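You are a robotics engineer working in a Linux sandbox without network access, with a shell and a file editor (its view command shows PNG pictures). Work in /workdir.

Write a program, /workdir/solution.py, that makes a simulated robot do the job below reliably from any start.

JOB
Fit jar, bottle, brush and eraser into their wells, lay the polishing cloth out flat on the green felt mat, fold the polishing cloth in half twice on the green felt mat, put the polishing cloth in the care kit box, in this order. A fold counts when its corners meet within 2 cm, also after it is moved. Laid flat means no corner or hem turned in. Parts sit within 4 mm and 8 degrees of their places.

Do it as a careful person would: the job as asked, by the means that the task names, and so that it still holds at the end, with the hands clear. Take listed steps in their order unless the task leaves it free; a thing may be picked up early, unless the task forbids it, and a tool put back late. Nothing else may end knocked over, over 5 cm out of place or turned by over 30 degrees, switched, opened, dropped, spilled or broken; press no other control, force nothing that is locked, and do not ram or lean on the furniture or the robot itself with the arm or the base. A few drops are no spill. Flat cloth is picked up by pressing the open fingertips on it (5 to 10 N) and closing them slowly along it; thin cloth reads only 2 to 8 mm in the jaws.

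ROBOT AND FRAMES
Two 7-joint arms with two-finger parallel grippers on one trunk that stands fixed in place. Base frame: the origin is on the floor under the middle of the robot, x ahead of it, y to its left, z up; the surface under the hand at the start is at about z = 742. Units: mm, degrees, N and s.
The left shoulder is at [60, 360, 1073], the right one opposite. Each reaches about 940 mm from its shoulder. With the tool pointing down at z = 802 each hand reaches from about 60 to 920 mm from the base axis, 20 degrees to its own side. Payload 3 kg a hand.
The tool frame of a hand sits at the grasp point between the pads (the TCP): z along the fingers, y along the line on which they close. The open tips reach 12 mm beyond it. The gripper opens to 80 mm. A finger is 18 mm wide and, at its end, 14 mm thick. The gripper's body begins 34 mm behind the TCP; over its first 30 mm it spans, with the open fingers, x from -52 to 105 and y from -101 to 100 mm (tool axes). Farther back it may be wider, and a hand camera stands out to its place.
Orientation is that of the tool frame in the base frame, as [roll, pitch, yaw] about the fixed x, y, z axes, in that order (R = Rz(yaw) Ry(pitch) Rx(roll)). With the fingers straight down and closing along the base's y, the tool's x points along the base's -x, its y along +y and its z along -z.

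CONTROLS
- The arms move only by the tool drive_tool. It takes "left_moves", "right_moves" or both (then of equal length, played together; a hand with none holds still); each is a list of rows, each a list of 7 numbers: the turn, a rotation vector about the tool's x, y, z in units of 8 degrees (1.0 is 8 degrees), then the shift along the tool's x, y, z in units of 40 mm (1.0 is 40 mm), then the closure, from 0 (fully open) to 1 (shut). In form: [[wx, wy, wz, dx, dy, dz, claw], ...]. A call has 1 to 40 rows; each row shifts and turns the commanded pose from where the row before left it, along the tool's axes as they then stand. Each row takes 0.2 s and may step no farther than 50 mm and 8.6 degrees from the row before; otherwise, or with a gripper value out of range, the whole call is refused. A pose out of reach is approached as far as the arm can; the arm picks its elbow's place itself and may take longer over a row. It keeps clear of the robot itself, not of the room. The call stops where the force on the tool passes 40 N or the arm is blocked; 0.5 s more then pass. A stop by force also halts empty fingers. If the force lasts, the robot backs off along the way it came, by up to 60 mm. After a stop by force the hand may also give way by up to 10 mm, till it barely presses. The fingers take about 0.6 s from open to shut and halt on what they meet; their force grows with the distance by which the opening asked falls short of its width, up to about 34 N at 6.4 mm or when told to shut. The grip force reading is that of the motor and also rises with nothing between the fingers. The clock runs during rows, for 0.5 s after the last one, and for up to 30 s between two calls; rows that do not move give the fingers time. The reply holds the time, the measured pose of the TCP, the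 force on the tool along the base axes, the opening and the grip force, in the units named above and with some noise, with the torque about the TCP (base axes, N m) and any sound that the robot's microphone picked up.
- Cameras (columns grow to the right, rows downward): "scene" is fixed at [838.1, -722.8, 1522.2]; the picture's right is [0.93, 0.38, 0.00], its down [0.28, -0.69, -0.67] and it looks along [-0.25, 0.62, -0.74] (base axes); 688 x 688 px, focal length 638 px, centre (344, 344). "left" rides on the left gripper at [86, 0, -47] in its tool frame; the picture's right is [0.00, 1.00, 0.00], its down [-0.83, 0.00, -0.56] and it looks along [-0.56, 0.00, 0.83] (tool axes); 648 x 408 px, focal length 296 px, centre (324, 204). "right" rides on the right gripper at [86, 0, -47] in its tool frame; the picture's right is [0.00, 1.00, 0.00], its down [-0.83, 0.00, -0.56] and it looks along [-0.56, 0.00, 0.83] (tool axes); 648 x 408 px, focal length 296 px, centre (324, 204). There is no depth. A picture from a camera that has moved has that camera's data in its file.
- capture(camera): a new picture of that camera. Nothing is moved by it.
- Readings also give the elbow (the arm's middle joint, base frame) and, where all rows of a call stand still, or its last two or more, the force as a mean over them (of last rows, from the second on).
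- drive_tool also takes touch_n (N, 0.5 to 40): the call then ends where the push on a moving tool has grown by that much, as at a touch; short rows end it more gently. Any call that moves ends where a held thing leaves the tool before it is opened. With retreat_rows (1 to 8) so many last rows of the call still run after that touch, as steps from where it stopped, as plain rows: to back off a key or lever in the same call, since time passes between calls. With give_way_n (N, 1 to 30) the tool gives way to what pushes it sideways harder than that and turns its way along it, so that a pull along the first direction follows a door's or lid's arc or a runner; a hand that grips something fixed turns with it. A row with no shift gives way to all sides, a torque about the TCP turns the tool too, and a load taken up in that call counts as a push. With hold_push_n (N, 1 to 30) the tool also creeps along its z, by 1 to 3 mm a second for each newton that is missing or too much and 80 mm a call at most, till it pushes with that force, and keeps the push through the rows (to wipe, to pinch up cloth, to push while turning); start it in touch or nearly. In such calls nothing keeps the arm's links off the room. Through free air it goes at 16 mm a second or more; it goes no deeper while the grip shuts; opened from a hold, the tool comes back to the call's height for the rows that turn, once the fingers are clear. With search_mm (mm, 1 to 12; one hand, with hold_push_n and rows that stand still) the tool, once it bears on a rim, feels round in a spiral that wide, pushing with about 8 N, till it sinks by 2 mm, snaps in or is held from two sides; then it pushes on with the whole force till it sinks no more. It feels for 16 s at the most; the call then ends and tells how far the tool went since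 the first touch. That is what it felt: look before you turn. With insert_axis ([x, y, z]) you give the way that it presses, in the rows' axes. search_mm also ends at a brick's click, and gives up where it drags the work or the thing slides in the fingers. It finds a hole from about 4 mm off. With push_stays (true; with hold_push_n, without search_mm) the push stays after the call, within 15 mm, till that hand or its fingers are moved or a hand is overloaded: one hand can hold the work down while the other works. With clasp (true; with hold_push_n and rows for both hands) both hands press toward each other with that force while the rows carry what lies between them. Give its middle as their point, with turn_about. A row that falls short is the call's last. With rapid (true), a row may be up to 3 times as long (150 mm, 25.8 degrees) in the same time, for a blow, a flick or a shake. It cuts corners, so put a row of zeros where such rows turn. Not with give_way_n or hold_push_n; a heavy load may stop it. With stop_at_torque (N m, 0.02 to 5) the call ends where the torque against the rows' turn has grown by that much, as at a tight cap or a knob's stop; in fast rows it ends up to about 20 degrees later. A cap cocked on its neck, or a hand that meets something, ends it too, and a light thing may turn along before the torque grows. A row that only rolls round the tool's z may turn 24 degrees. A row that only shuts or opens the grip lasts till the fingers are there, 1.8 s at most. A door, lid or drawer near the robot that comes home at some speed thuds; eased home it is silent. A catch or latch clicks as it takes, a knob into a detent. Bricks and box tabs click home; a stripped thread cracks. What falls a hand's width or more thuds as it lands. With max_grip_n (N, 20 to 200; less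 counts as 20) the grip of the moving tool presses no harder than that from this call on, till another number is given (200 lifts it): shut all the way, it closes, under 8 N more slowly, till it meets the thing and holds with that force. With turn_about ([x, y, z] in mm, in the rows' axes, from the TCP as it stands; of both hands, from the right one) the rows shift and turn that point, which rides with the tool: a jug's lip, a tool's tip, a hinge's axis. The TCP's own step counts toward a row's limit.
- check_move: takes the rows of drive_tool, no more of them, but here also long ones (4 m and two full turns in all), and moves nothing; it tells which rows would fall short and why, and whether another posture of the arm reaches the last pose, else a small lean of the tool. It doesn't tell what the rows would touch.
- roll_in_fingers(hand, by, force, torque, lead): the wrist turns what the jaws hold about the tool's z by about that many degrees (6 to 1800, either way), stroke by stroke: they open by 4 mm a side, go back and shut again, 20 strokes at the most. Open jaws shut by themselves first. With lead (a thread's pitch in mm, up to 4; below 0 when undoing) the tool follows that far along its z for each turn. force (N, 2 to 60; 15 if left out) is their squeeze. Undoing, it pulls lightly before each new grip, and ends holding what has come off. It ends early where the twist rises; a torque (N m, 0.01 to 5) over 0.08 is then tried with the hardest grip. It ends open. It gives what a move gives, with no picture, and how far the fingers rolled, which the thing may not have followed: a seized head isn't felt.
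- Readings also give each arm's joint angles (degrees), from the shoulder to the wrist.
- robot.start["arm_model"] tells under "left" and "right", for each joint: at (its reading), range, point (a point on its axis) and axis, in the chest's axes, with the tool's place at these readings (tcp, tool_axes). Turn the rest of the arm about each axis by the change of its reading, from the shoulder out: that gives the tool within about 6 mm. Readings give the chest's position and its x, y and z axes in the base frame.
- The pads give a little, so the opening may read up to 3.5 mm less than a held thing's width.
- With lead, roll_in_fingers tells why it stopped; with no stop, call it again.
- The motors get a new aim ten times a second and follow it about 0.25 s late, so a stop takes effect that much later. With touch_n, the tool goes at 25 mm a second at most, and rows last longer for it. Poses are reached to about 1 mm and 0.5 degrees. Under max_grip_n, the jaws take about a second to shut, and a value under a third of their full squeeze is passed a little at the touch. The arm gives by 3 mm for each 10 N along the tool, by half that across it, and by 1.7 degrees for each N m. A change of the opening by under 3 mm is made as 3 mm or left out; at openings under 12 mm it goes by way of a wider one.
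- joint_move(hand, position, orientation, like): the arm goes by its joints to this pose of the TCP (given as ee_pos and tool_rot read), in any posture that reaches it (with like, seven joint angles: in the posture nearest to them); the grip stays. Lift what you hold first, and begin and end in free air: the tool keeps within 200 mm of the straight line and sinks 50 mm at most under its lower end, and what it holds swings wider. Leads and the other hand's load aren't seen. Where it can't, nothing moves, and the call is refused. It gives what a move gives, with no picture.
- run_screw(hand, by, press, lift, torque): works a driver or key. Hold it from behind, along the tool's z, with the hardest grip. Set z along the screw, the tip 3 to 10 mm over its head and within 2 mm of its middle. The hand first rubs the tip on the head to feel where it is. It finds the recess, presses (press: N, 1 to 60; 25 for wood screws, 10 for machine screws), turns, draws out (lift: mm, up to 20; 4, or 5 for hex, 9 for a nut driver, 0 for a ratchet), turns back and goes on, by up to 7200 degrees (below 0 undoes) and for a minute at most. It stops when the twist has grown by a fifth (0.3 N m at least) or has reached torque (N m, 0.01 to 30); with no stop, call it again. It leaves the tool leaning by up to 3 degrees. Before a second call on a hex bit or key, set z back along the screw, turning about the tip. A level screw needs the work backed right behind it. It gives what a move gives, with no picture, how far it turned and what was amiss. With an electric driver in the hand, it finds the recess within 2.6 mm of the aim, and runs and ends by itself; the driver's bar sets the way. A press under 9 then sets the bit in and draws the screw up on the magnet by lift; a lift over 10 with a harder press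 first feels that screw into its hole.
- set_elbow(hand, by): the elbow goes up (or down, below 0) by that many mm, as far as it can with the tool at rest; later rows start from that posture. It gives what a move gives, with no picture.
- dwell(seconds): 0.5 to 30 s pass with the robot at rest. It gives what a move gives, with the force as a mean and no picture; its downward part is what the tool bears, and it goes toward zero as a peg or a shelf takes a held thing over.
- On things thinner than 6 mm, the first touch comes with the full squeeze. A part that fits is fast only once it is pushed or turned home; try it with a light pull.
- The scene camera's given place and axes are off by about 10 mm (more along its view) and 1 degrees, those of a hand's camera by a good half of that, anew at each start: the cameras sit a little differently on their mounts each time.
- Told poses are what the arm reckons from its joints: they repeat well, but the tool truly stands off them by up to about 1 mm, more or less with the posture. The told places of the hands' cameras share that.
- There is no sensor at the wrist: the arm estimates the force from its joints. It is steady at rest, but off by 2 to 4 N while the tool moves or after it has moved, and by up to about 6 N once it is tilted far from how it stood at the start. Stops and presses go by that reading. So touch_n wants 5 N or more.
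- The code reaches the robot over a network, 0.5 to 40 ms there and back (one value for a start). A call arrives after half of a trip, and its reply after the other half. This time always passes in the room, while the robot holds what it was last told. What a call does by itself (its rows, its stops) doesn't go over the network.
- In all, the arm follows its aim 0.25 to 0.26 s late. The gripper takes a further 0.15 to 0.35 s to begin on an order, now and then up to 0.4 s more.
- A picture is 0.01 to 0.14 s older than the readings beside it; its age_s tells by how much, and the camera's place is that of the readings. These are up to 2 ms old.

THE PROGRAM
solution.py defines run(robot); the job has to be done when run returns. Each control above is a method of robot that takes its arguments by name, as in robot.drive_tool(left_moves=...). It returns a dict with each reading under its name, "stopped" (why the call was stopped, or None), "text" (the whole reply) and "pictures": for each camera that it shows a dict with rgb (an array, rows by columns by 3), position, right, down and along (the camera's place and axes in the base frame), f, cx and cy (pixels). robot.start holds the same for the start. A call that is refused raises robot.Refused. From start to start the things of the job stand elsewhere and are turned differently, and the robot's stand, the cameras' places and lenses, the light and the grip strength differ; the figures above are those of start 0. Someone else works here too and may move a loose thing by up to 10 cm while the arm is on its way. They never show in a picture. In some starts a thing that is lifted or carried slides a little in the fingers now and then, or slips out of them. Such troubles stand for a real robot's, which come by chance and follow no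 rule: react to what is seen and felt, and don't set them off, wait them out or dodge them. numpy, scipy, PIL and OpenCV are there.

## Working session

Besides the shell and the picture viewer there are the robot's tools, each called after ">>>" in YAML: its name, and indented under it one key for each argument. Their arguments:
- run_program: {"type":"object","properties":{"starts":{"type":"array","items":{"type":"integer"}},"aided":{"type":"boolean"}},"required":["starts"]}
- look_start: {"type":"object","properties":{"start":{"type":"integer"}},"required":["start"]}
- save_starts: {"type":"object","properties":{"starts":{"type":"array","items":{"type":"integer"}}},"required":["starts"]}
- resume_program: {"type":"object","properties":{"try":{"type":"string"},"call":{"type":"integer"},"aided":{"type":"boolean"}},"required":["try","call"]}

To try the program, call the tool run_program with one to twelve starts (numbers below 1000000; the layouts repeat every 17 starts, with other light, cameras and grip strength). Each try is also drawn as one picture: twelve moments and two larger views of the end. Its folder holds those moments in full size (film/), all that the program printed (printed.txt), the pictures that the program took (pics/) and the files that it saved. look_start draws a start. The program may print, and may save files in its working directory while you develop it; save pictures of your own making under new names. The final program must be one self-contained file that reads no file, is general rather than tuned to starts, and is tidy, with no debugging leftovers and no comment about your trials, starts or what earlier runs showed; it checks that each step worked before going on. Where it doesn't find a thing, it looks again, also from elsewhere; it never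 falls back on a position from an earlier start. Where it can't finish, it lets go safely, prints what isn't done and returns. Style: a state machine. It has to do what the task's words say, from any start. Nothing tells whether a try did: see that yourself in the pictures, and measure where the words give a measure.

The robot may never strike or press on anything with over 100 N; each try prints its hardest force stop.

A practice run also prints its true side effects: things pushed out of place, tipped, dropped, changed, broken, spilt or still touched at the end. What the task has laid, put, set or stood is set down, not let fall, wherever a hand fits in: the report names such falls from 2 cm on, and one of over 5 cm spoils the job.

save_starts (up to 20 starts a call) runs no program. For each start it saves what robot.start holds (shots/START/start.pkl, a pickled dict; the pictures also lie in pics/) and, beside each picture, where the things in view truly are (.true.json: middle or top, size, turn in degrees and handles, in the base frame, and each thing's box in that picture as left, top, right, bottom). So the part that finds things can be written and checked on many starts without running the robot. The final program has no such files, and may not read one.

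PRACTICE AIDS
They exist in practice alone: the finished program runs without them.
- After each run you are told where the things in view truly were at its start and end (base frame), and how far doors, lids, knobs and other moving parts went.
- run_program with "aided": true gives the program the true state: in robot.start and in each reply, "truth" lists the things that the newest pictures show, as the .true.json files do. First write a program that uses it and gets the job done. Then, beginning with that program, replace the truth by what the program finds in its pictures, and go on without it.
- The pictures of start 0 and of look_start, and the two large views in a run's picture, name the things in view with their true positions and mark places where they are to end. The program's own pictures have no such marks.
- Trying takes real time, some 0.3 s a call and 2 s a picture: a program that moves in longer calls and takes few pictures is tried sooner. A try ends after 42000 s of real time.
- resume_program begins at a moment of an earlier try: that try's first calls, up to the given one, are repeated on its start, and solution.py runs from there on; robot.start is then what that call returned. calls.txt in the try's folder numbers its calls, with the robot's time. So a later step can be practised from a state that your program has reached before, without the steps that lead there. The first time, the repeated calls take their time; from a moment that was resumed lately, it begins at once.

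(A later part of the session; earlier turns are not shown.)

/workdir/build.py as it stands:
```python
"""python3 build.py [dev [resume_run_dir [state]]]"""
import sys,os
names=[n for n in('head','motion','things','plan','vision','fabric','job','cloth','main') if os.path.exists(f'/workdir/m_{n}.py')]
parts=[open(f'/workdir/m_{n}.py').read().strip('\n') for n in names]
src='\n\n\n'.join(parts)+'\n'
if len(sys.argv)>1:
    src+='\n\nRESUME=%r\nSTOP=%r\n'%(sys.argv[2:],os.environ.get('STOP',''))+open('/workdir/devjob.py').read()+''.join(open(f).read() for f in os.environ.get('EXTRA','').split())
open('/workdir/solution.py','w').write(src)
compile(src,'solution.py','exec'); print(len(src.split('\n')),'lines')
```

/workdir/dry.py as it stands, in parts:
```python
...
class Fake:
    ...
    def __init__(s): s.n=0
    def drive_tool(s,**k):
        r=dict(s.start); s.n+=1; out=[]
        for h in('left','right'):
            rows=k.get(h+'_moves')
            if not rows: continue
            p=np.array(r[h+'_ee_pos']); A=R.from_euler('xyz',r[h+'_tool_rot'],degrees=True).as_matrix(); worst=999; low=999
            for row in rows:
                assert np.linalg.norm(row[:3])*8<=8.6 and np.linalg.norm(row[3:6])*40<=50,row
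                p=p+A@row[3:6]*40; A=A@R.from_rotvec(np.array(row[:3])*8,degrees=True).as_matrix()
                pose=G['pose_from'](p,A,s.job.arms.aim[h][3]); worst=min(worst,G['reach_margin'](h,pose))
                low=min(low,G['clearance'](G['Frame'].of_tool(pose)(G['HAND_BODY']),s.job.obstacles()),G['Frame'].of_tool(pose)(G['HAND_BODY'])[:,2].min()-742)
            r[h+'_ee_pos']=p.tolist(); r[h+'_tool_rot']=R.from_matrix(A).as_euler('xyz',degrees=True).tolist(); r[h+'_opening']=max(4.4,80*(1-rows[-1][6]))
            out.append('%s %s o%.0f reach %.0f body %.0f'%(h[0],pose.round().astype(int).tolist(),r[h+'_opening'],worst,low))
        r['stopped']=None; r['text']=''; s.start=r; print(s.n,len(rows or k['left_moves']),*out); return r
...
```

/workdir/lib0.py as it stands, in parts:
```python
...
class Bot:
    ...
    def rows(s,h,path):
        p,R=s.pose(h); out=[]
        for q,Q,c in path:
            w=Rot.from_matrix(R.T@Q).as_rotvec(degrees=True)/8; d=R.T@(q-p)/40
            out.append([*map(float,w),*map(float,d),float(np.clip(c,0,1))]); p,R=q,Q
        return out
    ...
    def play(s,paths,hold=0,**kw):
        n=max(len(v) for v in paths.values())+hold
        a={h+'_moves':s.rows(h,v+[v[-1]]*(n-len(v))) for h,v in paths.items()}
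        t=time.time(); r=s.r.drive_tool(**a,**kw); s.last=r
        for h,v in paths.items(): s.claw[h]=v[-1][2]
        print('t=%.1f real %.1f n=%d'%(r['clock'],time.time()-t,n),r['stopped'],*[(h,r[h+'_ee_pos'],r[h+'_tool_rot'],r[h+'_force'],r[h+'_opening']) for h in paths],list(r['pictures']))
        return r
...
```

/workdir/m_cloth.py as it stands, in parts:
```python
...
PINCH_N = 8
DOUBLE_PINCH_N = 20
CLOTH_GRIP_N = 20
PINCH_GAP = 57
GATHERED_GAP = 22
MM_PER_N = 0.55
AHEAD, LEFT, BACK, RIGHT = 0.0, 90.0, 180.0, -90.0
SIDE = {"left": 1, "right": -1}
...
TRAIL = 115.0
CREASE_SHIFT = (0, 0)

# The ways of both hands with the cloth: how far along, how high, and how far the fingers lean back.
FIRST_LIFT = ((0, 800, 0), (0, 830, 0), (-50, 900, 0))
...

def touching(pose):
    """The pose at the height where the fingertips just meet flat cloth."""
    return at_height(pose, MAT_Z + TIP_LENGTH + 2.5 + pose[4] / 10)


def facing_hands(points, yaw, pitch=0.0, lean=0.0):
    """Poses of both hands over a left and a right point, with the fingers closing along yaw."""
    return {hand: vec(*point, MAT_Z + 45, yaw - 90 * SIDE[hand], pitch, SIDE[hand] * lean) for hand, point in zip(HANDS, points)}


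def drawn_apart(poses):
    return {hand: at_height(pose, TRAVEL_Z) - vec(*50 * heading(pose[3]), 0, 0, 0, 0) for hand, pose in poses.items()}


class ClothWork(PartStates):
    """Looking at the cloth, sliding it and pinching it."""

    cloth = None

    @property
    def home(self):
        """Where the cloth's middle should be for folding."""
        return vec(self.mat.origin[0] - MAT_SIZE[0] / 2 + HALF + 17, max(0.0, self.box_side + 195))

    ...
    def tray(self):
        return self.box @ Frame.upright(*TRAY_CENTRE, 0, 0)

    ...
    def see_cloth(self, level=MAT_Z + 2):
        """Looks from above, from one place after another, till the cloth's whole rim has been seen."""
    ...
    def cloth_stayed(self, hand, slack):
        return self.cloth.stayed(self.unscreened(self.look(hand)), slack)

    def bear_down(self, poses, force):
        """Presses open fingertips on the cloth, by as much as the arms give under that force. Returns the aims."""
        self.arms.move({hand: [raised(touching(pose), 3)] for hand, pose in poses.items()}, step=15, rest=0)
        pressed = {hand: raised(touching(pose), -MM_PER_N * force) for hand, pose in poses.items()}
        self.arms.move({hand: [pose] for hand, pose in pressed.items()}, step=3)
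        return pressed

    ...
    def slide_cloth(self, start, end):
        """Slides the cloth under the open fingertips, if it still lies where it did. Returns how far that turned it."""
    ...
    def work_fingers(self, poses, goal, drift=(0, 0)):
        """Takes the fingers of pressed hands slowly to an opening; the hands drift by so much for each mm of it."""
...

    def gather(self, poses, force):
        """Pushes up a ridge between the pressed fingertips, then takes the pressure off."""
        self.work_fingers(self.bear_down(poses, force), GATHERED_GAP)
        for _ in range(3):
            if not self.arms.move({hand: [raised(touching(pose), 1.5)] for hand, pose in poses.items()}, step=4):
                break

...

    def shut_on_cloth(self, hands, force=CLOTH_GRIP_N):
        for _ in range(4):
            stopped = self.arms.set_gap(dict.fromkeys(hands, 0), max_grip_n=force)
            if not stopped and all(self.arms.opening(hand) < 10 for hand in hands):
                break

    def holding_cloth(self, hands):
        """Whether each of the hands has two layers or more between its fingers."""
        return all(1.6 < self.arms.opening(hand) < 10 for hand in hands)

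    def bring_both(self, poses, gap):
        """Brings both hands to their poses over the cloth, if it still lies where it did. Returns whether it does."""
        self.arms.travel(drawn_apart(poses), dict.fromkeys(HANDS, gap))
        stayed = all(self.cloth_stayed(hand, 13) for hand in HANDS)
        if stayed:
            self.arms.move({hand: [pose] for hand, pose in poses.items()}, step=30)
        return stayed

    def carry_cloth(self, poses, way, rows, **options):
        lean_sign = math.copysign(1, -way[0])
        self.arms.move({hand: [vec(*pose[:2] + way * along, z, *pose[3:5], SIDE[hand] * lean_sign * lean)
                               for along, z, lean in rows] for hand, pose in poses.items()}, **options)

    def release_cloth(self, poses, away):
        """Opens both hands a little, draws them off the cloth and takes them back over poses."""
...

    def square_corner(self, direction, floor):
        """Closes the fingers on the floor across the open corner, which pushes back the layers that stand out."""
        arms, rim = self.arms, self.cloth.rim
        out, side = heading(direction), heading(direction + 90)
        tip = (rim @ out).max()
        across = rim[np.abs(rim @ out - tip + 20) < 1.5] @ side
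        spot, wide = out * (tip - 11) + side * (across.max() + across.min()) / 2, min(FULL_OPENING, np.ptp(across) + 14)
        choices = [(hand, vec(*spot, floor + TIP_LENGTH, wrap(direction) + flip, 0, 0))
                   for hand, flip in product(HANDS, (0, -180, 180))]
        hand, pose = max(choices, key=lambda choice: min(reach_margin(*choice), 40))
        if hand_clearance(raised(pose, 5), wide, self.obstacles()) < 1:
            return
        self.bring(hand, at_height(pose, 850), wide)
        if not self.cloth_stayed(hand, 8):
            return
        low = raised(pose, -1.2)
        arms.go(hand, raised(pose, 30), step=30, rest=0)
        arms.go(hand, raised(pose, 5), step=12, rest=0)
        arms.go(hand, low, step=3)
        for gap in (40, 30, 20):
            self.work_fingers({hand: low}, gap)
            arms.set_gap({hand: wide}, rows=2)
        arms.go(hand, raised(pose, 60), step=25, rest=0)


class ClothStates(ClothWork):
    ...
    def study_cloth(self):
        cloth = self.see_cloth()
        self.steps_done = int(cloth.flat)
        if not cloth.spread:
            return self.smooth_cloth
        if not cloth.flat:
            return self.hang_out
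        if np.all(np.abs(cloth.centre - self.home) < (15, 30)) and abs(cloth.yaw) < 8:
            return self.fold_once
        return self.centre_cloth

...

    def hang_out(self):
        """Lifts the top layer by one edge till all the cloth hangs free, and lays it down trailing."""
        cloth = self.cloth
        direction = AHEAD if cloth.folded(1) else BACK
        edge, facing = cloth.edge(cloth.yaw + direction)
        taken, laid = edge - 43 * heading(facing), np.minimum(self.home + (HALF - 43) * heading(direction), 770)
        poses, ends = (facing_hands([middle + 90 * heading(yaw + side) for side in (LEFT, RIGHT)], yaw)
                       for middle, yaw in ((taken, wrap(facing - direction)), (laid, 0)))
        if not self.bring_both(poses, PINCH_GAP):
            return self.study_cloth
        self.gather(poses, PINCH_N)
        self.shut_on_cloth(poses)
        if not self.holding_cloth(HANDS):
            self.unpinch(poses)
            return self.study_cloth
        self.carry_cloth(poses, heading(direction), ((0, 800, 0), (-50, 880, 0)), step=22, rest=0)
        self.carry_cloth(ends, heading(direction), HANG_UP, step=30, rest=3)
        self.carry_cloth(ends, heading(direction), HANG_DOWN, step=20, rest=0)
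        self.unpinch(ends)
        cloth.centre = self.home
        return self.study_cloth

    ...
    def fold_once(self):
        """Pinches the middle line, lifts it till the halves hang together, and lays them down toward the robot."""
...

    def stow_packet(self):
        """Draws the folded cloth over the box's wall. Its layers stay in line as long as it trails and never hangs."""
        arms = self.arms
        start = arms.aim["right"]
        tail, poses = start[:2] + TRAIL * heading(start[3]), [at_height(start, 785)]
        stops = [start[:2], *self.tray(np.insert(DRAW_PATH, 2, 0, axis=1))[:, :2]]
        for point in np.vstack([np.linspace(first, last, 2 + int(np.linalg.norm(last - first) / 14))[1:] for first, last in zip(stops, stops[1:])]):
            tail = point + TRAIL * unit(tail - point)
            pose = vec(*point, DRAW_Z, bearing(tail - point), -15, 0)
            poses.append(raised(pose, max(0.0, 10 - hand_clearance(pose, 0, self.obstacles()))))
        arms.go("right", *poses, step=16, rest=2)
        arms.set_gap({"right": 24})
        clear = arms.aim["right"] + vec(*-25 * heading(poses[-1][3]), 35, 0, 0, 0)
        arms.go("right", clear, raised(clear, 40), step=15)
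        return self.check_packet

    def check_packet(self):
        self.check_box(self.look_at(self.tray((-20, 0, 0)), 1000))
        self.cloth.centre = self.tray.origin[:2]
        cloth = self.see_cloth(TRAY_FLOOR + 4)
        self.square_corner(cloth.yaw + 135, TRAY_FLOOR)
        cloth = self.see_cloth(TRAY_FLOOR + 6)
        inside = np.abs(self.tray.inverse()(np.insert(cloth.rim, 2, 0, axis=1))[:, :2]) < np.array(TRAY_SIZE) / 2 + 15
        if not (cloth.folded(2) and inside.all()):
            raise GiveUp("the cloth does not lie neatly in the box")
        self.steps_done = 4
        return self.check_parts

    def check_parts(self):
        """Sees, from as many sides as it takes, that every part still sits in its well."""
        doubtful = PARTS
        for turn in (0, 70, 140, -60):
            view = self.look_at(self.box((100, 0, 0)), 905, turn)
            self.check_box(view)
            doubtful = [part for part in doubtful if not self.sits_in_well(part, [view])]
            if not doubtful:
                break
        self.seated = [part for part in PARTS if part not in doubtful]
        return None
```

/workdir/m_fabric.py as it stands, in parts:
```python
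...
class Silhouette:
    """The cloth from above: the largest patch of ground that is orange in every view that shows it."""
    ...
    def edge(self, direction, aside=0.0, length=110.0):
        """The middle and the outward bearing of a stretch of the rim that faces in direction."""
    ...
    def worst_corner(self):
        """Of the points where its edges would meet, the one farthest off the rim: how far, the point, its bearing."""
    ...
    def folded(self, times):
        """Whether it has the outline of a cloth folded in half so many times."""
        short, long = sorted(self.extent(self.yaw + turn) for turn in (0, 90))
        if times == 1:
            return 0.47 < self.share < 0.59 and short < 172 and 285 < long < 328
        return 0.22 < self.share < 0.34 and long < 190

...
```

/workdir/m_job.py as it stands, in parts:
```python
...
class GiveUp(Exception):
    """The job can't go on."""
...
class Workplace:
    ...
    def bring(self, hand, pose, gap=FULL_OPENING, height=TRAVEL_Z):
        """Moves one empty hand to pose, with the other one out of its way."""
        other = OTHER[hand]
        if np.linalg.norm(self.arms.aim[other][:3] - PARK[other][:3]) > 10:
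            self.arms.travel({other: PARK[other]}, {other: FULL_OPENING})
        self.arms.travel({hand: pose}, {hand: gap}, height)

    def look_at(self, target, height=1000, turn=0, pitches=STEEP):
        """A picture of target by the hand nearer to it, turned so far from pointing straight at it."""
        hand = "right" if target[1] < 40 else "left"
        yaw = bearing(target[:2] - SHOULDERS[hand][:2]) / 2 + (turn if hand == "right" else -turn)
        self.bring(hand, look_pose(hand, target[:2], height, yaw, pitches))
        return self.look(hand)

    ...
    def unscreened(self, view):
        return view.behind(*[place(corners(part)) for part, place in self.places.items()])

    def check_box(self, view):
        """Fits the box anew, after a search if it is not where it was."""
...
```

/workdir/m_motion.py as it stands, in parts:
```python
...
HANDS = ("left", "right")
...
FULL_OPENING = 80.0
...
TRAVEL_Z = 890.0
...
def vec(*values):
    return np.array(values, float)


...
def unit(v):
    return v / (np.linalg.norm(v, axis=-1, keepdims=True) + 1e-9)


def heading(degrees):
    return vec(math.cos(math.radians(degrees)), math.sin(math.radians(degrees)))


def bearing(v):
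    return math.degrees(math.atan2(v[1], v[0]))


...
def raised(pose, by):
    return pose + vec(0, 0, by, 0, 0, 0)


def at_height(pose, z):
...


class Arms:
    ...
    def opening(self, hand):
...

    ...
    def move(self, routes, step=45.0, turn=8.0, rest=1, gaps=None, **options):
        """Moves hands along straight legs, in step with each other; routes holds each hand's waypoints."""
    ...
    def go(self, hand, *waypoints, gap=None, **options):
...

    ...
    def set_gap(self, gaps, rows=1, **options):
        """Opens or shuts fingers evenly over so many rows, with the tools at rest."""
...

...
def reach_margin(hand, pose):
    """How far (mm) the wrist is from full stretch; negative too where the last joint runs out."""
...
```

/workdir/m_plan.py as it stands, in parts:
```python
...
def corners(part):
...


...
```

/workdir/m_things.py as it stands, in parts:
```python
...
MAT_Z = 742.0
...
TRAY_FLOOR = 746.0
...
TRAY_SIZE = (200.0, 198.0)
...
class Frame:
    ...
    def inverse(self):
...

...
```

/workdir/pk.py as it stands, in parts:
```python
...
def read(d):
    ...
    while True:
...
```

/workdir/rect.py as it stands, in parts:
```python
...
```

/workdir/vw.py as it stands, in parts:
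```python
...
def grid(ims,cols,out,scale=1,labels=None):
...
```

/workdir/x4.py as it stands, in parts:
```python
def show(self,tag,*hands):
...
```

View /workdir/v/a.jpg

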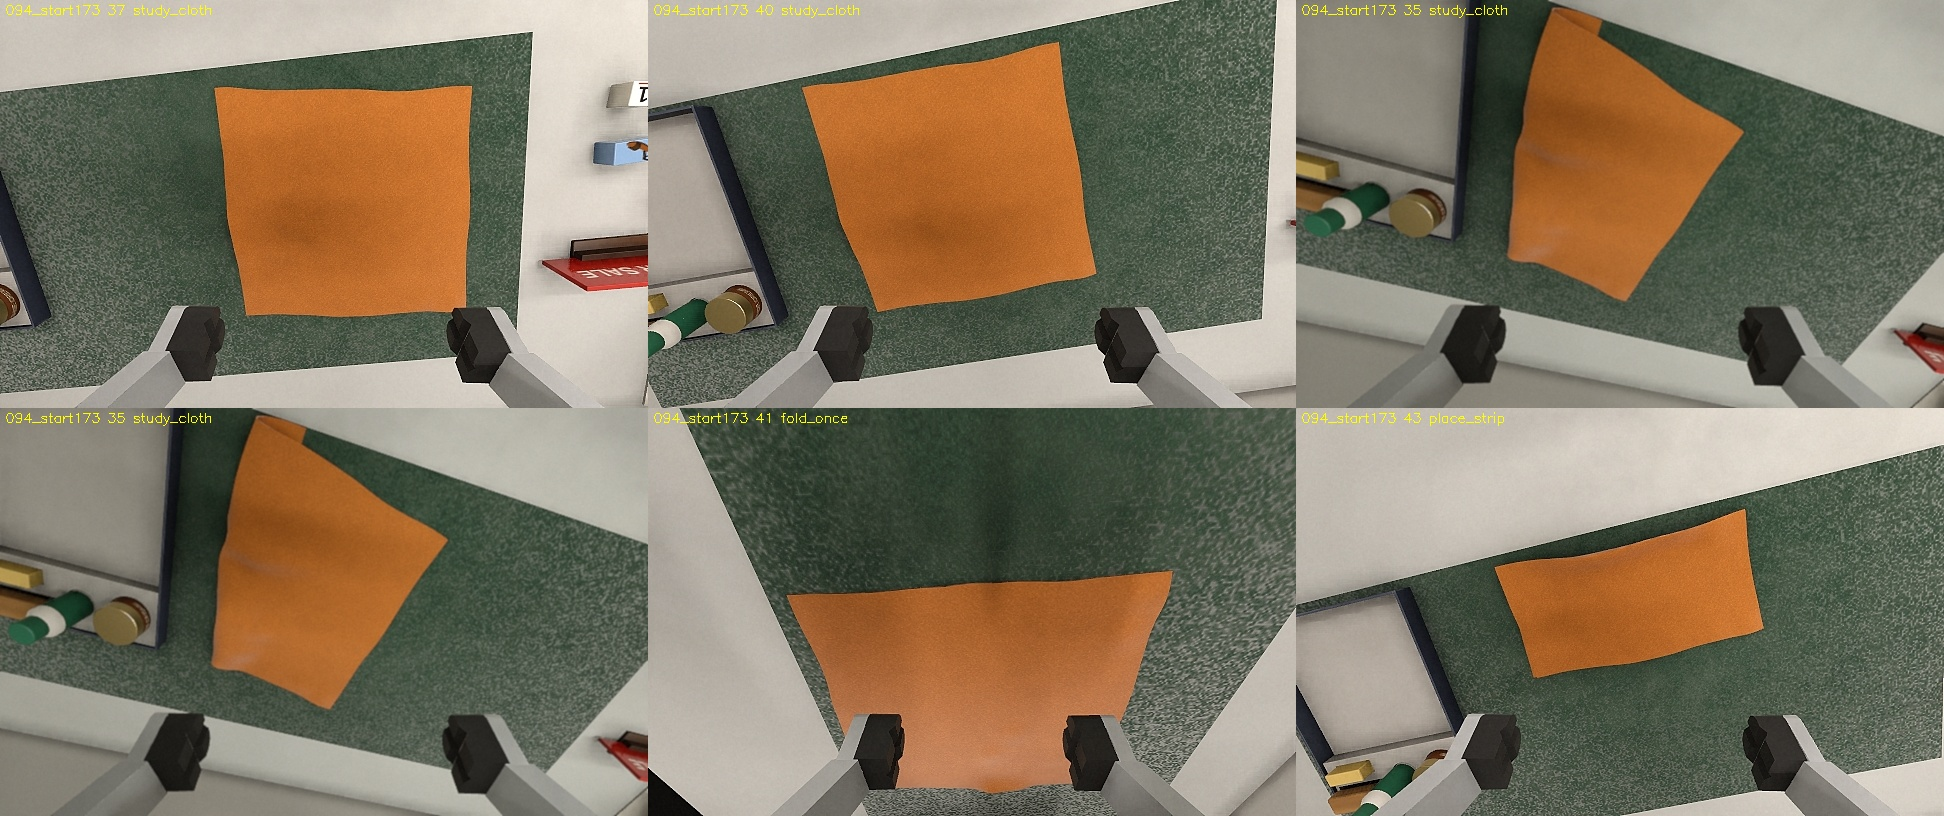

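```bash
cd /workdir && for s in 094_start178 098_start127 097_start220; do echo $s; awk '/^== (smooth|centre|fold_once|free_corner|place_strip)/{print "   ",$2} /truth polishing/{t=$0} /cloth share/{print t, $4; } /^== fold_twice/{exit}' runs/$s/trace.txt | cut -c1-150 | sed 's/truth polishing cloth//' | paste - - | head -9; done; grep -n "def free_corner" -A28 old_cloth7.txt; python3 - <<'E'
import sys
sys.path.insert(0,'/workdir')
from pk import read
from vw import grid
ims=[];lab=[]
for r in ('094_start178','098_start127','097_start220'):
    L=read(r); m=[i for i,x in enumerate(L) if x[0] in('study_cloth',)]
    f=[i for i,x in enumerate(L) if x[0]=='free_corner'][0]
    sel=[i for i in m if i<f][-3:]+[i for i in m if i>f][:1]
    for i in sel: ims.append(L[i][2]['pictures'][L[i][1]]['rgb'][:,:,::-1]); lab.append(f'{r} {i}')
grid(ims,4,'/workdir/v/a.jpg',0.75,lab)
E
```

```text
094_start178
      [[663, 399, 744], [617, 274, 743], [902, 307, 743], [945, 412, 750]] 0.39 774.0 0.400	    smooth_cloth
      [[624, 123, 744], [609, 39, 743], [837, -91, 743], [915, 73, 743]] 0.63 773.0 0.639	    smooth_cloth
      [[585, 410, 744], [598, 131, 743], [874, 113, 743], [878, 419, 744]] 0.97 760.0 0.993	    free_corner
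      [[585, 410, 744], [596, 131, 743], [874, 113, 743], [878, 419, 744]] 0.98 759.0 1.001	    free_corner
      [[542, 364, 744], [625, 121, 743], [825, 77, 743], [840, 384, 743]] 0.85 777.0 0.852	    smooth_cloth
      [[600, 313, 744], [564, 68, 743], [825, -46, 743], [891, 256, 743]] 0.96 767.0 0.969	    smooth_cloth
      [[590, 422, 744], [584, 145, 743], [862, 97, 743], [891, 403, 744]] 0.99 752.0 1.017	    free_corner
      [[549, 384, 743], [586, 144, 743], [805, 65, 743], [848, 370, 743]] 0.86 771.0 0.867	    smooth_cloth
      [[535, 180, 743], [596, -98, 743], [833, -108, 743], [834, 202, 743]] 0.93 761.0 0.951	    smooth_cloth
098_start127
      [[663, 399, 744], [617, 274, 743], [902, 307, 743], [945, 411, 750]] 0.39 774.0 0.398	    smooth_cloth
      [[632, 131, 744], [617, 37, 743], [840, -94, 743], [919, 71, 743]] 0.64 771.0 0.644	    smooth_cloth
      [[590, 410, 744], [621, 125, 743], [875, 111, 743], [881, 417, 743]] 0.95 758.0 0.981	    smooth_cloth
      [[604, 358, 744], [610, 98, 744], [869, 33, 743], [895, 335, 743]] 0.99 753.0 1.007	    free_corner
      [[554, 316, 743], [638, 76, 747], [808, -5, 743], [851, 300, 743]] 0.85 776.0 0.854	    smooth_cloth
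      [[594, 290, 744], [616, 22, 743], [813, -76, 743], [885, 226, 743]] 0.94 778.0 0.942	    smooth_cloth
      [[588, 419, 744], [608, 139, 743], [876, 108, 743], [884, 417, 743]] 0.99 755.0 1.014	    free_corner
      [[548, 366, 744], [652, 141, 751], [826, 74, 743], [846, 383, 743]] 0.81 778.0 0.828	    smooth_cloth
      [[445, 49, 742], [639, -98, 744], [829, -21, 743], [684, 225, 743]] 0.82 775.0 0.828	    smooth_cloth
097_start220
      [[636, 217, 744], [563, 106, 743], [849, 75, 743], [914, 169, 750]] 0.39 774.0 0.413	    smooth_cloth
      [[573, -9, 743], [543, -69, 743], [784, -179, 743], [850, -96, 743]] 0.48 780.0 0.495	    smooth_cloth
      [[548, 300, 744], [541, 23, 743], [820, -20, 743], [848, 285, 744]] 1.0 749.0 1.016	    free_corner
      [[506, 262, 743], [542, 6, 743], [758, -57, 743], [806, 248, 743]] 0.89 775.0 0.907	    smooth_cloth
      [[521, 153, 744], [497, -116, 741], [771, -188, 743], [812, 114, 743]] 0.98 756.0 1.003	    centre_cloth
      [[516, 150, 744], [496, -129, 741], [797, -162, 743], [817, 146, 743]] 0.99 758.0 1.008	    fold_once
    place_strip	      [[664, 154, 743], [644, -146, 751], [650, -149, 754], [667, 156, 745]] 0.52 762.0 0.524
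    place_strip	      [[518, 76, 743], [815, 63, 751], [818, 69, 754], [516, 79, 745]] 0.52 762.0 0.534
218:    def free_corner(self):
219-        """Lifts the cloth beside a corner that is turned in, so that it falls free, and lays it down trailing."""
220-        _, corner, outward = self.cloth.worst_corner()
221-        spot = corner - 43 * heading(outward - 45) - 35 * heading(outward + 45)
222-        plan = self.plan_slide(vec(*spot, outward + 45), vec(*spot + 30 * heading(outward), outward + 45))
223-        if plan is None:
224-            return self.smooth_cloth
225-        hand, first, last = plan
226-        self.bring(hand, at_height(first, TRAVEL_Z), PINCH_GAP)
227-        if self.cloth_stayed(hand, 8):
228-            self.arms.go(hand, raised(first, 45), rest=0)
229-            self.pinch({hand: first})
230-            self.arms.go(hand, raised(first, 30), raised(last, 75), step=15, rest=2)
231-            self.look(hand)
232-            self.arms.go(hand, raised(last, 50), raised(first, 15), raised(first, 2), step=10, rest=0)
233-            self.unpinch({hand: first})
234-            self.arms.go(hand, raised(first, 50), step=30, rest=0)
235-        return self.study_cloth
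236-
237-    def centre_cloth(self):
238-        """Draws the flat cloth to where it is folded, by the edge that leads on the way there."""
239-        cloth = self.cloth
240-        way = 90 * round(bearing(self.home - cloth.centre) / 90)
241-        reach = 70 if way == AHEAD else HALF - 25
242-        self.slide_cloth(vec(*cloth.centre + heading(way + cloth.yaw) * reach, way + cloth.yaw),
243-                         vec(*self.home + heading(way) * reach, way))
244-        return self.study_cloth
245-
246-    def fold_once(self):
```

View /workdir/v/a.jpg

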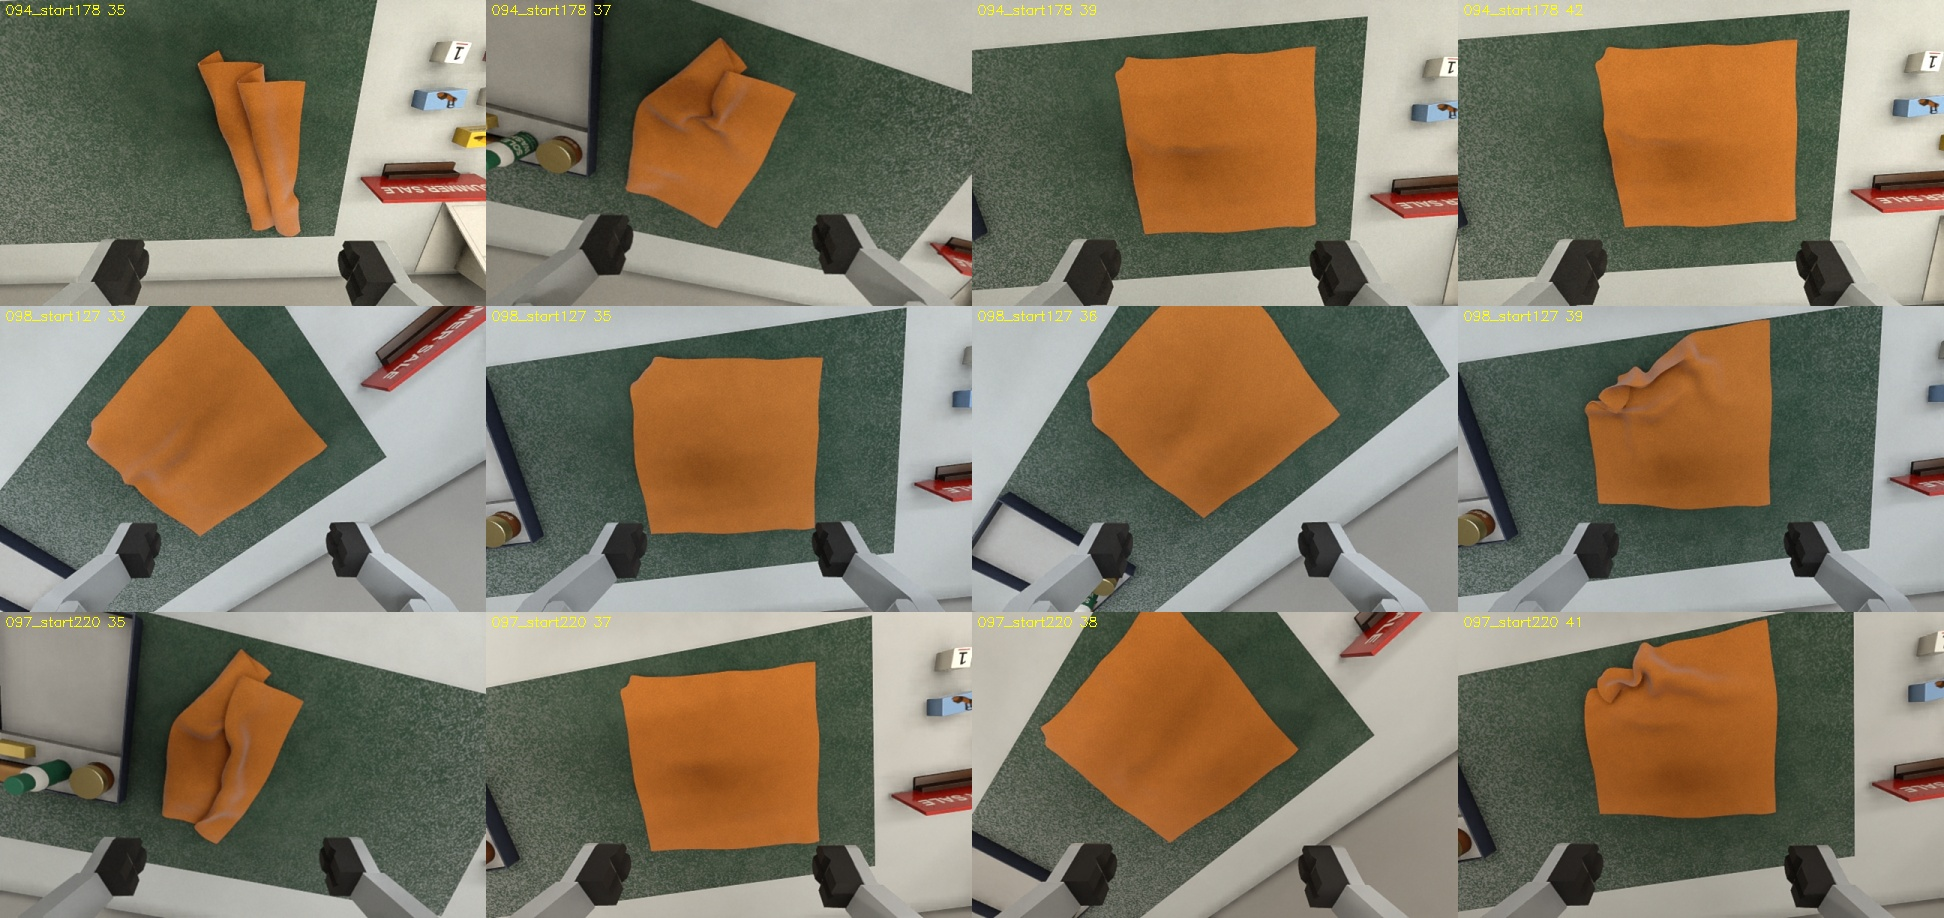

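```bash
cd /workdir && cp m_cloth.py old_cloth8.txt && python3 - <<'E'
import re
s=open('m_cloth.py').read()
def cut(a,b,new):
    global s
    i=s.index(a); j=s.index(b,i); s=s[:i]+new+s[j:]
def rep(a,b):
    global s
    assert s.count(a)==1,(a,s.count(a)); s=s.replace(a,b)
rep("DOUBLE_PINCH_N = 20\n","SCOOP_N = 12\nPAT_N = 4\n")
rep("CREASE_SHIFT = (0, 0)\n","")
cut("# The ways of both hands with the cloth","def touching",'''# The ways of both hands with the cloth: how far along (the second fold's as a share of its way) and how high.
FIRST_LIFT = ((0, 800), (0, 830), (-50, 900))
FIRST_LAY = ((-20, 880), (40, 830), (100, 785), (130, 763))
SECOND_LIFT = ((0.04, 792),)
SECOND_LAY = ((0.19, 817), (0.38, 845), (0.64, 837), (0.83, 803), (0.96, 782), (1, 766))


''')
cut("def facing_hands","class ClothWork",'''def drawn_apart(poses):
    """Poses high over those of both hands, with more room between them."""
    back = vec(*80 * heading(poses["right"][3]), 0, 0, 0, 0)
    return {"left": at_height(poses["left"], TRAVEL_Z), "right": at_height(poses["right"], TRAVEL_Z) - back}


''')
rep("HALF + 17, max(0.0, self.box_side + 195))","HALF + 14, 100)")
cut("    def gather(self","    def shut_on_cloth",'''    def hover(self, poses, height, step=15):
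        """Takes the hands to that height over the cloth. Returns why they stopped, or None."""
        return self.arms.move({hand: [raised(touching(pose), height)] for hand, pose in poses.items()}, step=step)

    def pinch(self, poses, force, drift=(0, 0)):
        """Pushes up a ridge between the pressed fingertips, takes the pressure off and shuts them on it."""
        self.work_fingers(self.bear_down(poses, force), GATHERED_GAP - 6 * any(drift), drift)
        poses = {hand: pose + (PINCH_GAP - 12) * vec(*drift, 0, 0, 0, 0) for hand, pose in poses.items()}
        for _ in range(3):
            if not self.hover(poses, 1.5 * (not any(drift)), step=4):
                break
        self.shut_on_cloth(poses)
        return poses

    def spread_out(self, poses, gap, force, drift=(0, 0)):
        """Opens the fingers while they press lightly, which spreads a ridge or a curl flat, and lifts them off."""
        self.work_fingers(self.bear_down(poses, force), gap, drift)
        self.lift_off()

    def lift_off(self):
        self.arms.move({hand: [raised(self.arms.aim[hand], 45)] for hand in HANDS}, step=15, rest=0)

    def part_hands(self):
        self.arms.move({hand: [pose] for hand, pose in drawn_apart(self.arms.aim).items()}, rest=0)

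''')
cut("    def carry_cloth","    def square_corner",'''    def carry_cloth(self, poses, way, rows, **options):
        """Moves both upright hands from their poses along way, to the lengths and heights in rows."""
        self.arms.move({hand: [vec(*pose[:2] + way * along, z, *pose[3:5], 0) for along, z in rows]
                        for hand, pose in poses.items()}, **options)

''')
cut("    def hang_out","    def centre_cloth",'''    def free_corner(self):
        """Draws the cloth by a corner that is tucked in, then away from it, so that the tuck pulls out."""
        _, corner, outward = self.cloth.worst_corner()
        out, tip = heading(outward), self.cloth.rim[np.argmin(np.linalg.norm(self.cloth.rim - corner, axis=1))]
        self.strokes += 1
        if self.strokes % 2:
            self.slide_cloth(vec(*tip - 45 * out, outward + 90), vec(*tip - 5 * out, outward + 90))
        else:
            self.slide_cloth(vec(*tip - 120 * out, outward), vec(*tip - 200 * out, outward))
        return self.study_cloth

''')
rep("return self.hang_out","return self.free_corner")
cut("    def fold_once","    def stow_packet",'''    def fold_once(self):
        """Pinches the middle line, lifts it till the halves hang together, and lays them down toward the robot."""
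        arms = self.arms
        near_left, near_right, far_right, far_left = self.cloth.corners(self.cloth.yaw)
        left, right = (near_left + far_left) / 2, (near_right + far_right) / 2
        yaw = bearing(right - left)
        inward = heading(yaw + RIGHT)
        poses = {"left": vec(*left + 35 * heading(yaw), MAT_Z + 45, yaw, 0, 0),
                 "right": vec(*right - 35 * heading(yaw), MAT_Z + 45, yaw + 180, 0, 0)}
        if not self.bring_both(poses, PINCH_GAP):
            return self.study_cloth
        self.pinch(poses, PINCH_N)
        if not self.holding_cloth(HANDS):
            arms.set_gap(dict.fromkeys(HANDS, GATHERED_GAP))
            self.spread_out(poses, PINCH_GAP, PINCH_N)
            self.part_hands()
            return self.study_cloth
        self.carry_cloth(poses, inward, FIRST_LIFT, step=22, rest=2)
        self.carry_cloth(poses, inward, FIRST_LAY, step=15, rest=0)
        arms.set_gap(dict.fromkeys(HANDS, 24))
        self.lift_off()
        self.part_hands()
        self.cloth.centre = self.cloth.centre + 70 * inward
        return self.place_strip

    def place_strip(self):
        """Slides the once folded cloth to where both hands reach all along it."""
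        cloth, goal = self.see_cloth(), self.home - (75, 0)
        if not cloth.folded(1):
            return self.study_cloth
        self.steps_done = 2
        if np.all(np.abs(cloth.centre - goal) < (12, 20)) and abs(cloth.yaw) < 4:
            return self.fold_twice
        self.slide_cloth(vec(*cloth.centre, cloth.yaw), vec(*goal, 0))
        return self.place_strip

    def scoop_poses(self):
        """Both hands back to back at the strip's right end, each with one finger on the cloth and one on the mat."""
        cloth, poses = self.cloth, {}
        inward, open_side = heading(cloth.yaw + LEFT), cloth.edge(cloth.yaw, -100, 60)[0]
        for hand, inset, pitch, turn in (("left", 15, 11, -180), ("right", 131, 20, 0)):
            hem = cloth.edge(cloth.yaw + RIGHT, 35 * SIDE[hand], 50)[0]
            spot = open_side - inset * heading(cloth.yaw) + inward * ((hem - open_side) @ inward + SCOOP_DEPTH - PINCH_GAP / 2)
            poses[hand] = vec(*spot, MAT_Z + 45, cloth.yaw + turn, pitch, -3.5 * SIDE[hand])
        return poses

    def fold_twice(self):
        """Scoops up both layers at the strip's right end and lays them on its left end."""
        cloth, arms, poses = self.cloth, self.arms, self.scoop_poses()
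        inward = heading(cloth.yaw + LEFT)
        if not self.bring_both(poses, PINCH_GAP):
            return self.place_strip
        held = self.pinch(poses, SCOOP_N, inward / 2)
        way = inward * ((cloth.edge(cloth.yaw + LEFT)[0] - (held["left"] + held["right"])[:2] / 2) @ inward - 43)
        self.carry_cloth(held, way, SECOND_LIFT, step=18)
        if not (4.2 < arms.opening("left") < 10 and arms.opening("right") > 1.2):
            self.hover(held, 4)
            self.work_fingers(dict(arms.aim), PINCH_GAP, inward / 2)
            self.lift_off()
            self.part_hands()
            return self.place_strip
        self.carry_cloth(held, way, SECOND_LAY, step=18)
        self.work_fingers(dict(arms.aim), 50, -inward / 2)
        self.lift_off()
        pats = {hand: pose * (1, 1, 1, 1, 1, 0) + vec(*way - 25 * inward, 0, 0, 0, 0) for hand, pose in held.items()}
        arms.move({hand: [at_height(pose, MAT_Z + 60)] for hand, pose in pats.items()}, step=25, gaps=dict.fromkeys(HANDS, 6))
        self.spread_out(pats, 60, PAT_N - 6, -inward / 2)
        self.part_hands()
        cloth.centre = cloth.centre + 85 * inward
        return self.place_packet

    def place_packet(self):
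        """Slides the twice folded cloth to where the way into the box begins."""
        cloth, start = self.see_cloth(MAT_Z + 6), self.tray((-5, 320, 0))[:2]
        if cloth.folded(1):
            return self.place_strip
        if not cloth.folded(2):
            raise GiveUp("the second fold is not neat")
        self.steps_done = 3
        if np.all(np.abs(cloth.centre - start) < (15, 30)) and abs(cloth.yaw) < 10:
            return self.square_packet
        self.slide_cloth(vec(*cloth.centre, cloth.yaw), vec(*start, 0))
        return self.place_packet

    def square_packet(self):
        self.square_corner(self.cloth.yaw + 45, MAT_Z)
        return self.take_packet

    def take_packet(self):
        """Shuts the fingers across the corner where the two creases meet."""
        arms, cloth = self.arms, self.see_cloth(MAT_Z + 6)
        _, tip, _, far = cloth.corners(cloth.yaw)
        pose = touching(vec(*tip + 18 * unit(far - tip), 0, bearing(far - tip), 0, 0))
        self.bring("right", at_height(pose, TRAVEL_Z))
        if not self.cloth_stayed("right", 10):
            return self.place_packet
        arms.go("right", raised(pose, 35), rest=0)
        self.work_fingers(self.bear_down({"right": pose}, 7), GATHERED_GAP)
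        arms.go("right", raised(pose, -0.5), step=4)
        self.shut_on_cloth(["right"], 200)
        if self.holding_cloth(["right"]):
            return self.stow_packet
        arms.go("right", raised(pose, 50), gap=FULL_OPENING)
        return self.take_packet

''')
cut("    def check_packet","    def check_parts",'''    def see_in_tray(self):
        view = self.look_at(self.tray((-20, 0, 0)), 1000)
        self.check_box(view)
        self.cloth = Silhouette([self.unscreened(view)], self.mat.origin, TRAY_FLOOR + 6)
        return self.cloth

    def check_packet(self):
        self.square_corner(self.see_in_tray().yaw + 135, TRAY_FLOOR)
        cloth = self.see_in_tray()
        inside = np.abs(self.tray.inverse()(np.insert(cloth.rim, 2, 0, axis=1))[:, :2]) < np.array(TRAY_SIZE) / 2 + 15
        if not (cloth.folded(2) and inside.all()):
            raise GiveUp("the cloth does not lie neatly in the box")
        self.steps_done = 4
        return self.check_parts

''')
rep("GATHERED_GAP = 22\n","GATHERED_GAP = 22\nSCOOP_DEPTH = 47\n")
open('m_cloth.py','w').write(s)
E
for s in 222 226 228 224 229; do echo $s; awk '/^== (square_packet|take_packet|stow|check)/{on=1; print "   ",$2} on&&/truth polishing/{print} ' runs/099_start$s/trace.txt | cut -c1-120 | sed 's/truth polishing cloth//'; done
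```

```text
222
    square_packet
    take_packet
      [[676, 79, 743], [675, 83, 744], [652, 109, 743], [639, 118, 743]] 0.29 778.0
    stow_packet
    check_packet
      [[573, -191, 747], [571, -193, 748], [546, -217, 747], [541, -234, 747]] 0.28 796.0
      [[563, -197, 747], [562, -198, 749], [543, -216, 747], [546, -234, 747]] 0.28 794.0
    check_parts
226
    square_packet
    take_packet
      [[660, 106, 745], [660, 82, 744], [649, 100, 748], [646, 102, 743]] 0.27 775.0
    stow_packet
    check_packet
      [[550, -196, 750], [568, -196, 748], [549, -210, 751], [550, -212, 747]] 0.28 788.0
    check_parts
228
    square_packet
    take_packet
      [[663, 67, 747], [661, 60, 748], [648, 74, 743], [658, 65, 743]] 0.27 779.0
    stow_packet
    check_packet
      [[557, -295, 749], [560, -296, 752], [544, -309, 747], [560, -305, 747]] 0.27 789.0
    check_parts
224
    square_packet
    take_packet
      [[658, 90, 745], [656, 88, 747], [652, 98, 750], [654, 88, 743]] 0.28 771.0
    stow_packet
    check_packet
      [[552, -217, 749], [561, -218, 751], [554, -226, 756], [555, -224, 747]] 0.26 789.0
229
    square_packet
    take_packet
      [[711, 94, 744], [711, 92, 745], [705, 96, 754], [693, 92, 743]] 0.28 771.0
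    stow_packet
    check_packet
      [[633, -187, 747], [637, -185, 749], [632, -188, 753], [626, -205, 747]] 0.28 782.0
```

```bash
cd /workdir && cat > x12.py <<'E'

import os
START=int((os.getcwd().split('start')[-1].split('/')[0] or 0) if 'start' in os.getcwd() else 0)
N=START%12
PATHS={'a':((0.19, 817), (0.38, 845), (0.64, 837), (0.83, 803), (0.96, 782), (1, 766)),
       'b':((0.19, 810), (0.38, 826), (0.60, 818), (0.80, 792), (0.92, 776), (1, 766)),
       'c':((0.19, 802), (0.38, 808), (0.60, 802), (0.80, 784), (0.92, 772), (1, 766))}
SECOND_LAY=PATHS['abc'[N%3]]
print('VARIANT',START,'path','abc'[N%3])
_carry=ClothWork.carry_cloth
def carry_cloth(self,poses,way,rows,**k):
    arms=self.arms
    if rows is SECOND_LAY:
        _carry(self,poses,way,rows[:1],**k); self.show('mid','left'); _carry(self,poses,way,rows[1:],**k); self.show('over','left'); return
    _carry(self,poses,way,rows,**k)
    if rows is SECOND_LIFT: self.show('Dlift','left')
    if rows is FIRST_LIFT:
        self.show('H0','scene'); self.robot.dwell(seconds=3); self.show('H1','scene')
        _carry(self,poses,way,((-50,925),),step=22,rest=2); self.show('H2','scene'); self.robot.dwell(seconds=3); self.show('H3','scene')
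        base=dict(arms.aim)
        arms.play({h:[base[h]+vec(0,d,0,0,0,0) for d in (15,0,-15,0,15,0,-15,0,10,0,-10,0,0,0,0)] for h in HANDS}); self.show('H4','scene')
        _carry(self,poses,way,((-50,900),),step=15,rest=0)
ClothWork.carry_cloth=carry_cloth
_spread=ClothWork.spread_out
def spread_out(self,*a):
    if SPY.tag=='fold_twice': self.show('risen','left')
    _spread(self,*a)
    if SPY.tag=='fold_twice': self.show('after','left')
ClothWork.spread_out=spread_out
E
cat x4.py | head -20; EXTRA="x4.py x12.py" python3 build.py dev && sed -i 's/def drive_tool(s,\*\*k):/def dwell(s,**k): return s.start\n    def drive_tool(s,**k):/' dry.py && python3 dry.py 094_start183 fold_once fold_twice place_packet:take_packet | cut -c1-200
```

```text
def show(self,tag,*hands):
    old=SPY.tag; SPY.tag=tag; SPY.known.pop('polishing cloth',None)
    for h in hands: self.look(h) if h in HANDS else self.robot.capture(camera=h)
    t=SPY.known.get('polishing cloth'); SPY.tag=old; hs=[h for h in hands if h in HANDS] or ['right']
    SPY.say('   @',tag,t and t[0],t and t[-1],'o',[self.arms.opening(h) for h in hs],self.arms.pose(hs[0])[:3].round().astype(int).tolist())
Job.show=show
1887 lines
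VARIANT 9 path a
== fold_once [718.6 101.8] 0.0
1 1 l [662, 126, 1030, -10, -10, 0] o80 reach 88 body 283 r [430, -441, 999, 0, 0, 0] o80 reach 235 body 265
2 13 l [716, 223, 890, -90, 0, 0] o57 reach 92 body 182 r [715, -92, 890, 90, 0, 0] o57 reach 86 body 107
3 6 l [716, 223, 787, -90, 0, 0] o57 reach 119 body 79 r [715, -13, 787, 90, 0, 0] o57 reach 48 body 79
4 2 l [716, 223, 760, -90, 0, 0] o57 reach 114 body 52 r [715, -13, 760, 90, 0, 0] o57 reach 44 body 52
5 4 l [716, 223, 752, -90, 0, 0] o57 reach 113 body 44 r [715, -13, 752, 90, 0, 0] o57 reach 43 body 44
6 7 l [716, 223, 752, -90, 0, 0] o22 reach 113 body 44 r [715, -13, 752, 90, 0, 0] o22 reach 43 body 44
7 3 l [716, 223, 758, -90, 0, 0] o22 reach 113 body 47 r [715, -13, 758, 90, 0, 0] o22 reach 43 body 47
8 1 l [716, 223, 758, -90, 0, 0] o4 reach 114 body 50 r [715, -13, 758, 90, 0, 0] o4 reach 44 body 50
9 10 l [766, 222, 900, -90, 0, 0] o4 reach 74 body 71 r [765, -13, 900, 90, 0, 0] o4 reach 7 body 71
    ('H0', 'scene')
    ('H1', 'scene')
10 4 l [766, 222, 925, -90, 0, 0] o4 reach 72 body 204 r [765, -13, 925, 90, 0, 0] o4 reach 5 body 154
    ('H2', 'scene')
    ('H3', 'scene')
11 15 l [766, 222, 925, -90, 0, 0] o4 reach 69 body 217 r [765, -13, 925, 90, 0, 0] o4 reach -1 body 163
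    ('H4', 'scene')
12 2 l [766, 222, 900, -90, 0, 0] o4 reach 73 body 192 r [765, -13, 900, 90, 0, 0] o4 reach 6 body 141
13 17 l [586, 223, 763, -90, 0, 0] o4 reach 84 body 55 r [585, -12, 763, 90, 0, 0] o4 reach 16 body 55
14 1 l [586, 223, 763, -90, 0, 0] o24 reach 239 body 55 r [585, -12, 763, 90, 0, 0] o24 reach 154 body 55
15 3 l [586, 223, 808, -90, 0, 0] o24 reach 239 body 70 r [585, -12, 808, 90, 0, 0] o24 reach 157 body 70
16 3 l [586, 223, 890, -90, 0, 0] o24 reach 239 body 127 r [585, -92, 890, 90, 0, 0] o24 reach 178 body 101
-> <bound method ClothStates.place_strip of <solution.Job object at 0x7fdbaf7af8c0>>
== fold_twice [636.1 117.8] 0.20389869809150696
17 1 l [624, 111, 1030, -12, -20, 0] o80 reach 76 body 281 r [429, -440, 999, 0, 0, 0] o80 reach 235 body 265
18 23 l [697, -15, 890, -180, 11, -3] o57 reach 11 body 134 r [501, -20, 890, 0, 20, 4] o57 reach 128 body 141
19 6 l [697, -15, 787, -180, 11, -3] o57 reach 9 body 57 r [581, -20, 787, 0, 20, 3] o57 reach 130 body 40
20 2 l [697, -15, 761, -180, 11, -3] o57 reach 6 body 31 r [581, -20, 762, 0, 20, 3] o57 reach 139 body 14
21 5 l [697, -15, 751, -180, 11, -3] o57 reach 5 body 21 r [581, -20, 752, 0, 20, 3] o57 reach 139 body 5
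22 8 l [697, 5, 751, -180, 11, -3] o16 reach 6 body 21 r [581, 0, 752, 0, 20, 3] o16 reach 135 body 5
23 3 l [697, 7, 758, -180, 11, -3] o16 reach 16 body 24 r [581, 2, 758, 0, 20, 3] o16 reach 135 body 8
24 1 l [697, 7, 758, -180, 11, -3] o4 reach 17 body 28 r [581, 2, 758, 0, 20, 3] o4 reach 135 body 11
25 3 l [697, 16, 792, -180, 11, 0] o4 reach 24 body 45 r [581, 11, 792, 0, 20, 0] o4 reach 131 body 29
    ('Dlift', 'left')
26 4 l [697, 50, 817, -180, 11, 0] o4 reach 37 body 72 r [581, 45, 817, 0, 20, 0] o4 reach 127 body 54
    ('mid', 'left')
27 16 l [697, 231, 766, -180, 11, 0] o4 reach 52 body 37 r [581, 226, 766, 0, 20, 0] o4 reach 40 body 20
    ('over', 'left')
28 9 l [696, 254, 766, -180, 11, 0] o50 reach 48 body 37 r [580, 249, 766, 0, 20, 0] o50 reach 23 body 20
29 3 l [696, 254, 811, -180, 11, 0] o50 reach 48 body 52 r [580, 249, 811, 0, 20, 0] o50 reach 26 body 35
30 3 l [697, 206, 802, -180, 11, 0] o6 reach 52 body 73 r [581, 201, 802, 0, 20, 0] o6 reach 48 body 56
31 3 l [697, 206, 761, -180, 11, 0] o6 reach 56 body 32 r [581, 201, 762, 0, 20, 0] o6 reach 59 body 16
32 2 l [697, 206, 759, -180, 11, 0] o6 reach 56 body 30 r [581, 201, 760, 0, 20, 0] o6 reach 58 body 14
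33 11 l [697, 233, 759, -180, 11, 0] o60 reach 52 body 30 r [581, 228, 760, 0, 20, 0] o60 reach 38 body 14
34 3 l [697, 233, 804, -180, 11, 0] o60 reach 52 body 45 r [581, 228, 805, 0, 20, 0] o60 reach 41 body 29
35 3 l [697, 233, 890, -180, 11, 0] o60 reach 52 body 104 r [501, 228, 890, 0, 20, 0] o60 reach 65 body 87
-> <bound method ClothStates.place_packet of <solution.Job object at 0x7fdba424c690>>
== place_packet [628.9 233.8] -2.8624038696289062
36 1 l [622, 184, 1030, -9, -20, 0] o80 reach 102 body 293
37 5 l [629, 234, 890, -3, 0, 0] o80 reach 132 body 182
38 2 l [629, 234, 802, -3, 0, 0] o80 reach 191 body 94
39 3 l [629, 234, 760, -3, 0, 0] o80 reach 191 body 52
40 4 l [629, 234, 753, -3, 0, 0] o80 reach 191 body 45
41 10 l [661, 0, 753, 0, 0, 0] o80 reach 83 body 45
42 2 l [661, 0, 803, 0, 0, 0] o80 reach 87 body 70
-> <bound method ClothStates.place_packet of <solution.Job object at 0x7fdba424cb90>>
```

```bash
cd /workdir && python3 - <<'E'
s=open('m_cloth.py').read()
a='''        cloth, goal = self.see_cloth(), self.home - (75, 0)
'''
assert a in s
s=s.replace(a,'''        cloth, goal = self.see_cloth(), self.home + (-80, 18)
''')
a='''        if np.all(np.abs(cloth.centre - goal) < (12, 20)) and abs(cloth.yaw) < 4:
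            return self.fold_twice
'''
assert a in s
s=s.replace(a,'''        within_reach = all(reach_margin(hand, touching(pose)) > 2 for hand, pose in self.scoop_poses().items())
        if within_reach and abs(cloth.yaw) < 4 and -10 < cloth.centre[0] - goal[0] < 45 and -40 < cloth.centre[1] - goal[1] < 15:
            return self.fold_twice
''')
open('m_cloth.py','w').write(s)
s=open('x12.py').read()
s=s.replace("(15,0,-15,0,15,0,-15,0,10,0,-10,0,0,0,0)","(-14,-28,-14,0,-14,-28,-14,0,-10,-20,-10,0,0,0,0)")
open('x12.py','w').write(s)
E
EXTRA="x4.py x12.py" python3 build.py dev
```

```text
1888 lines
```

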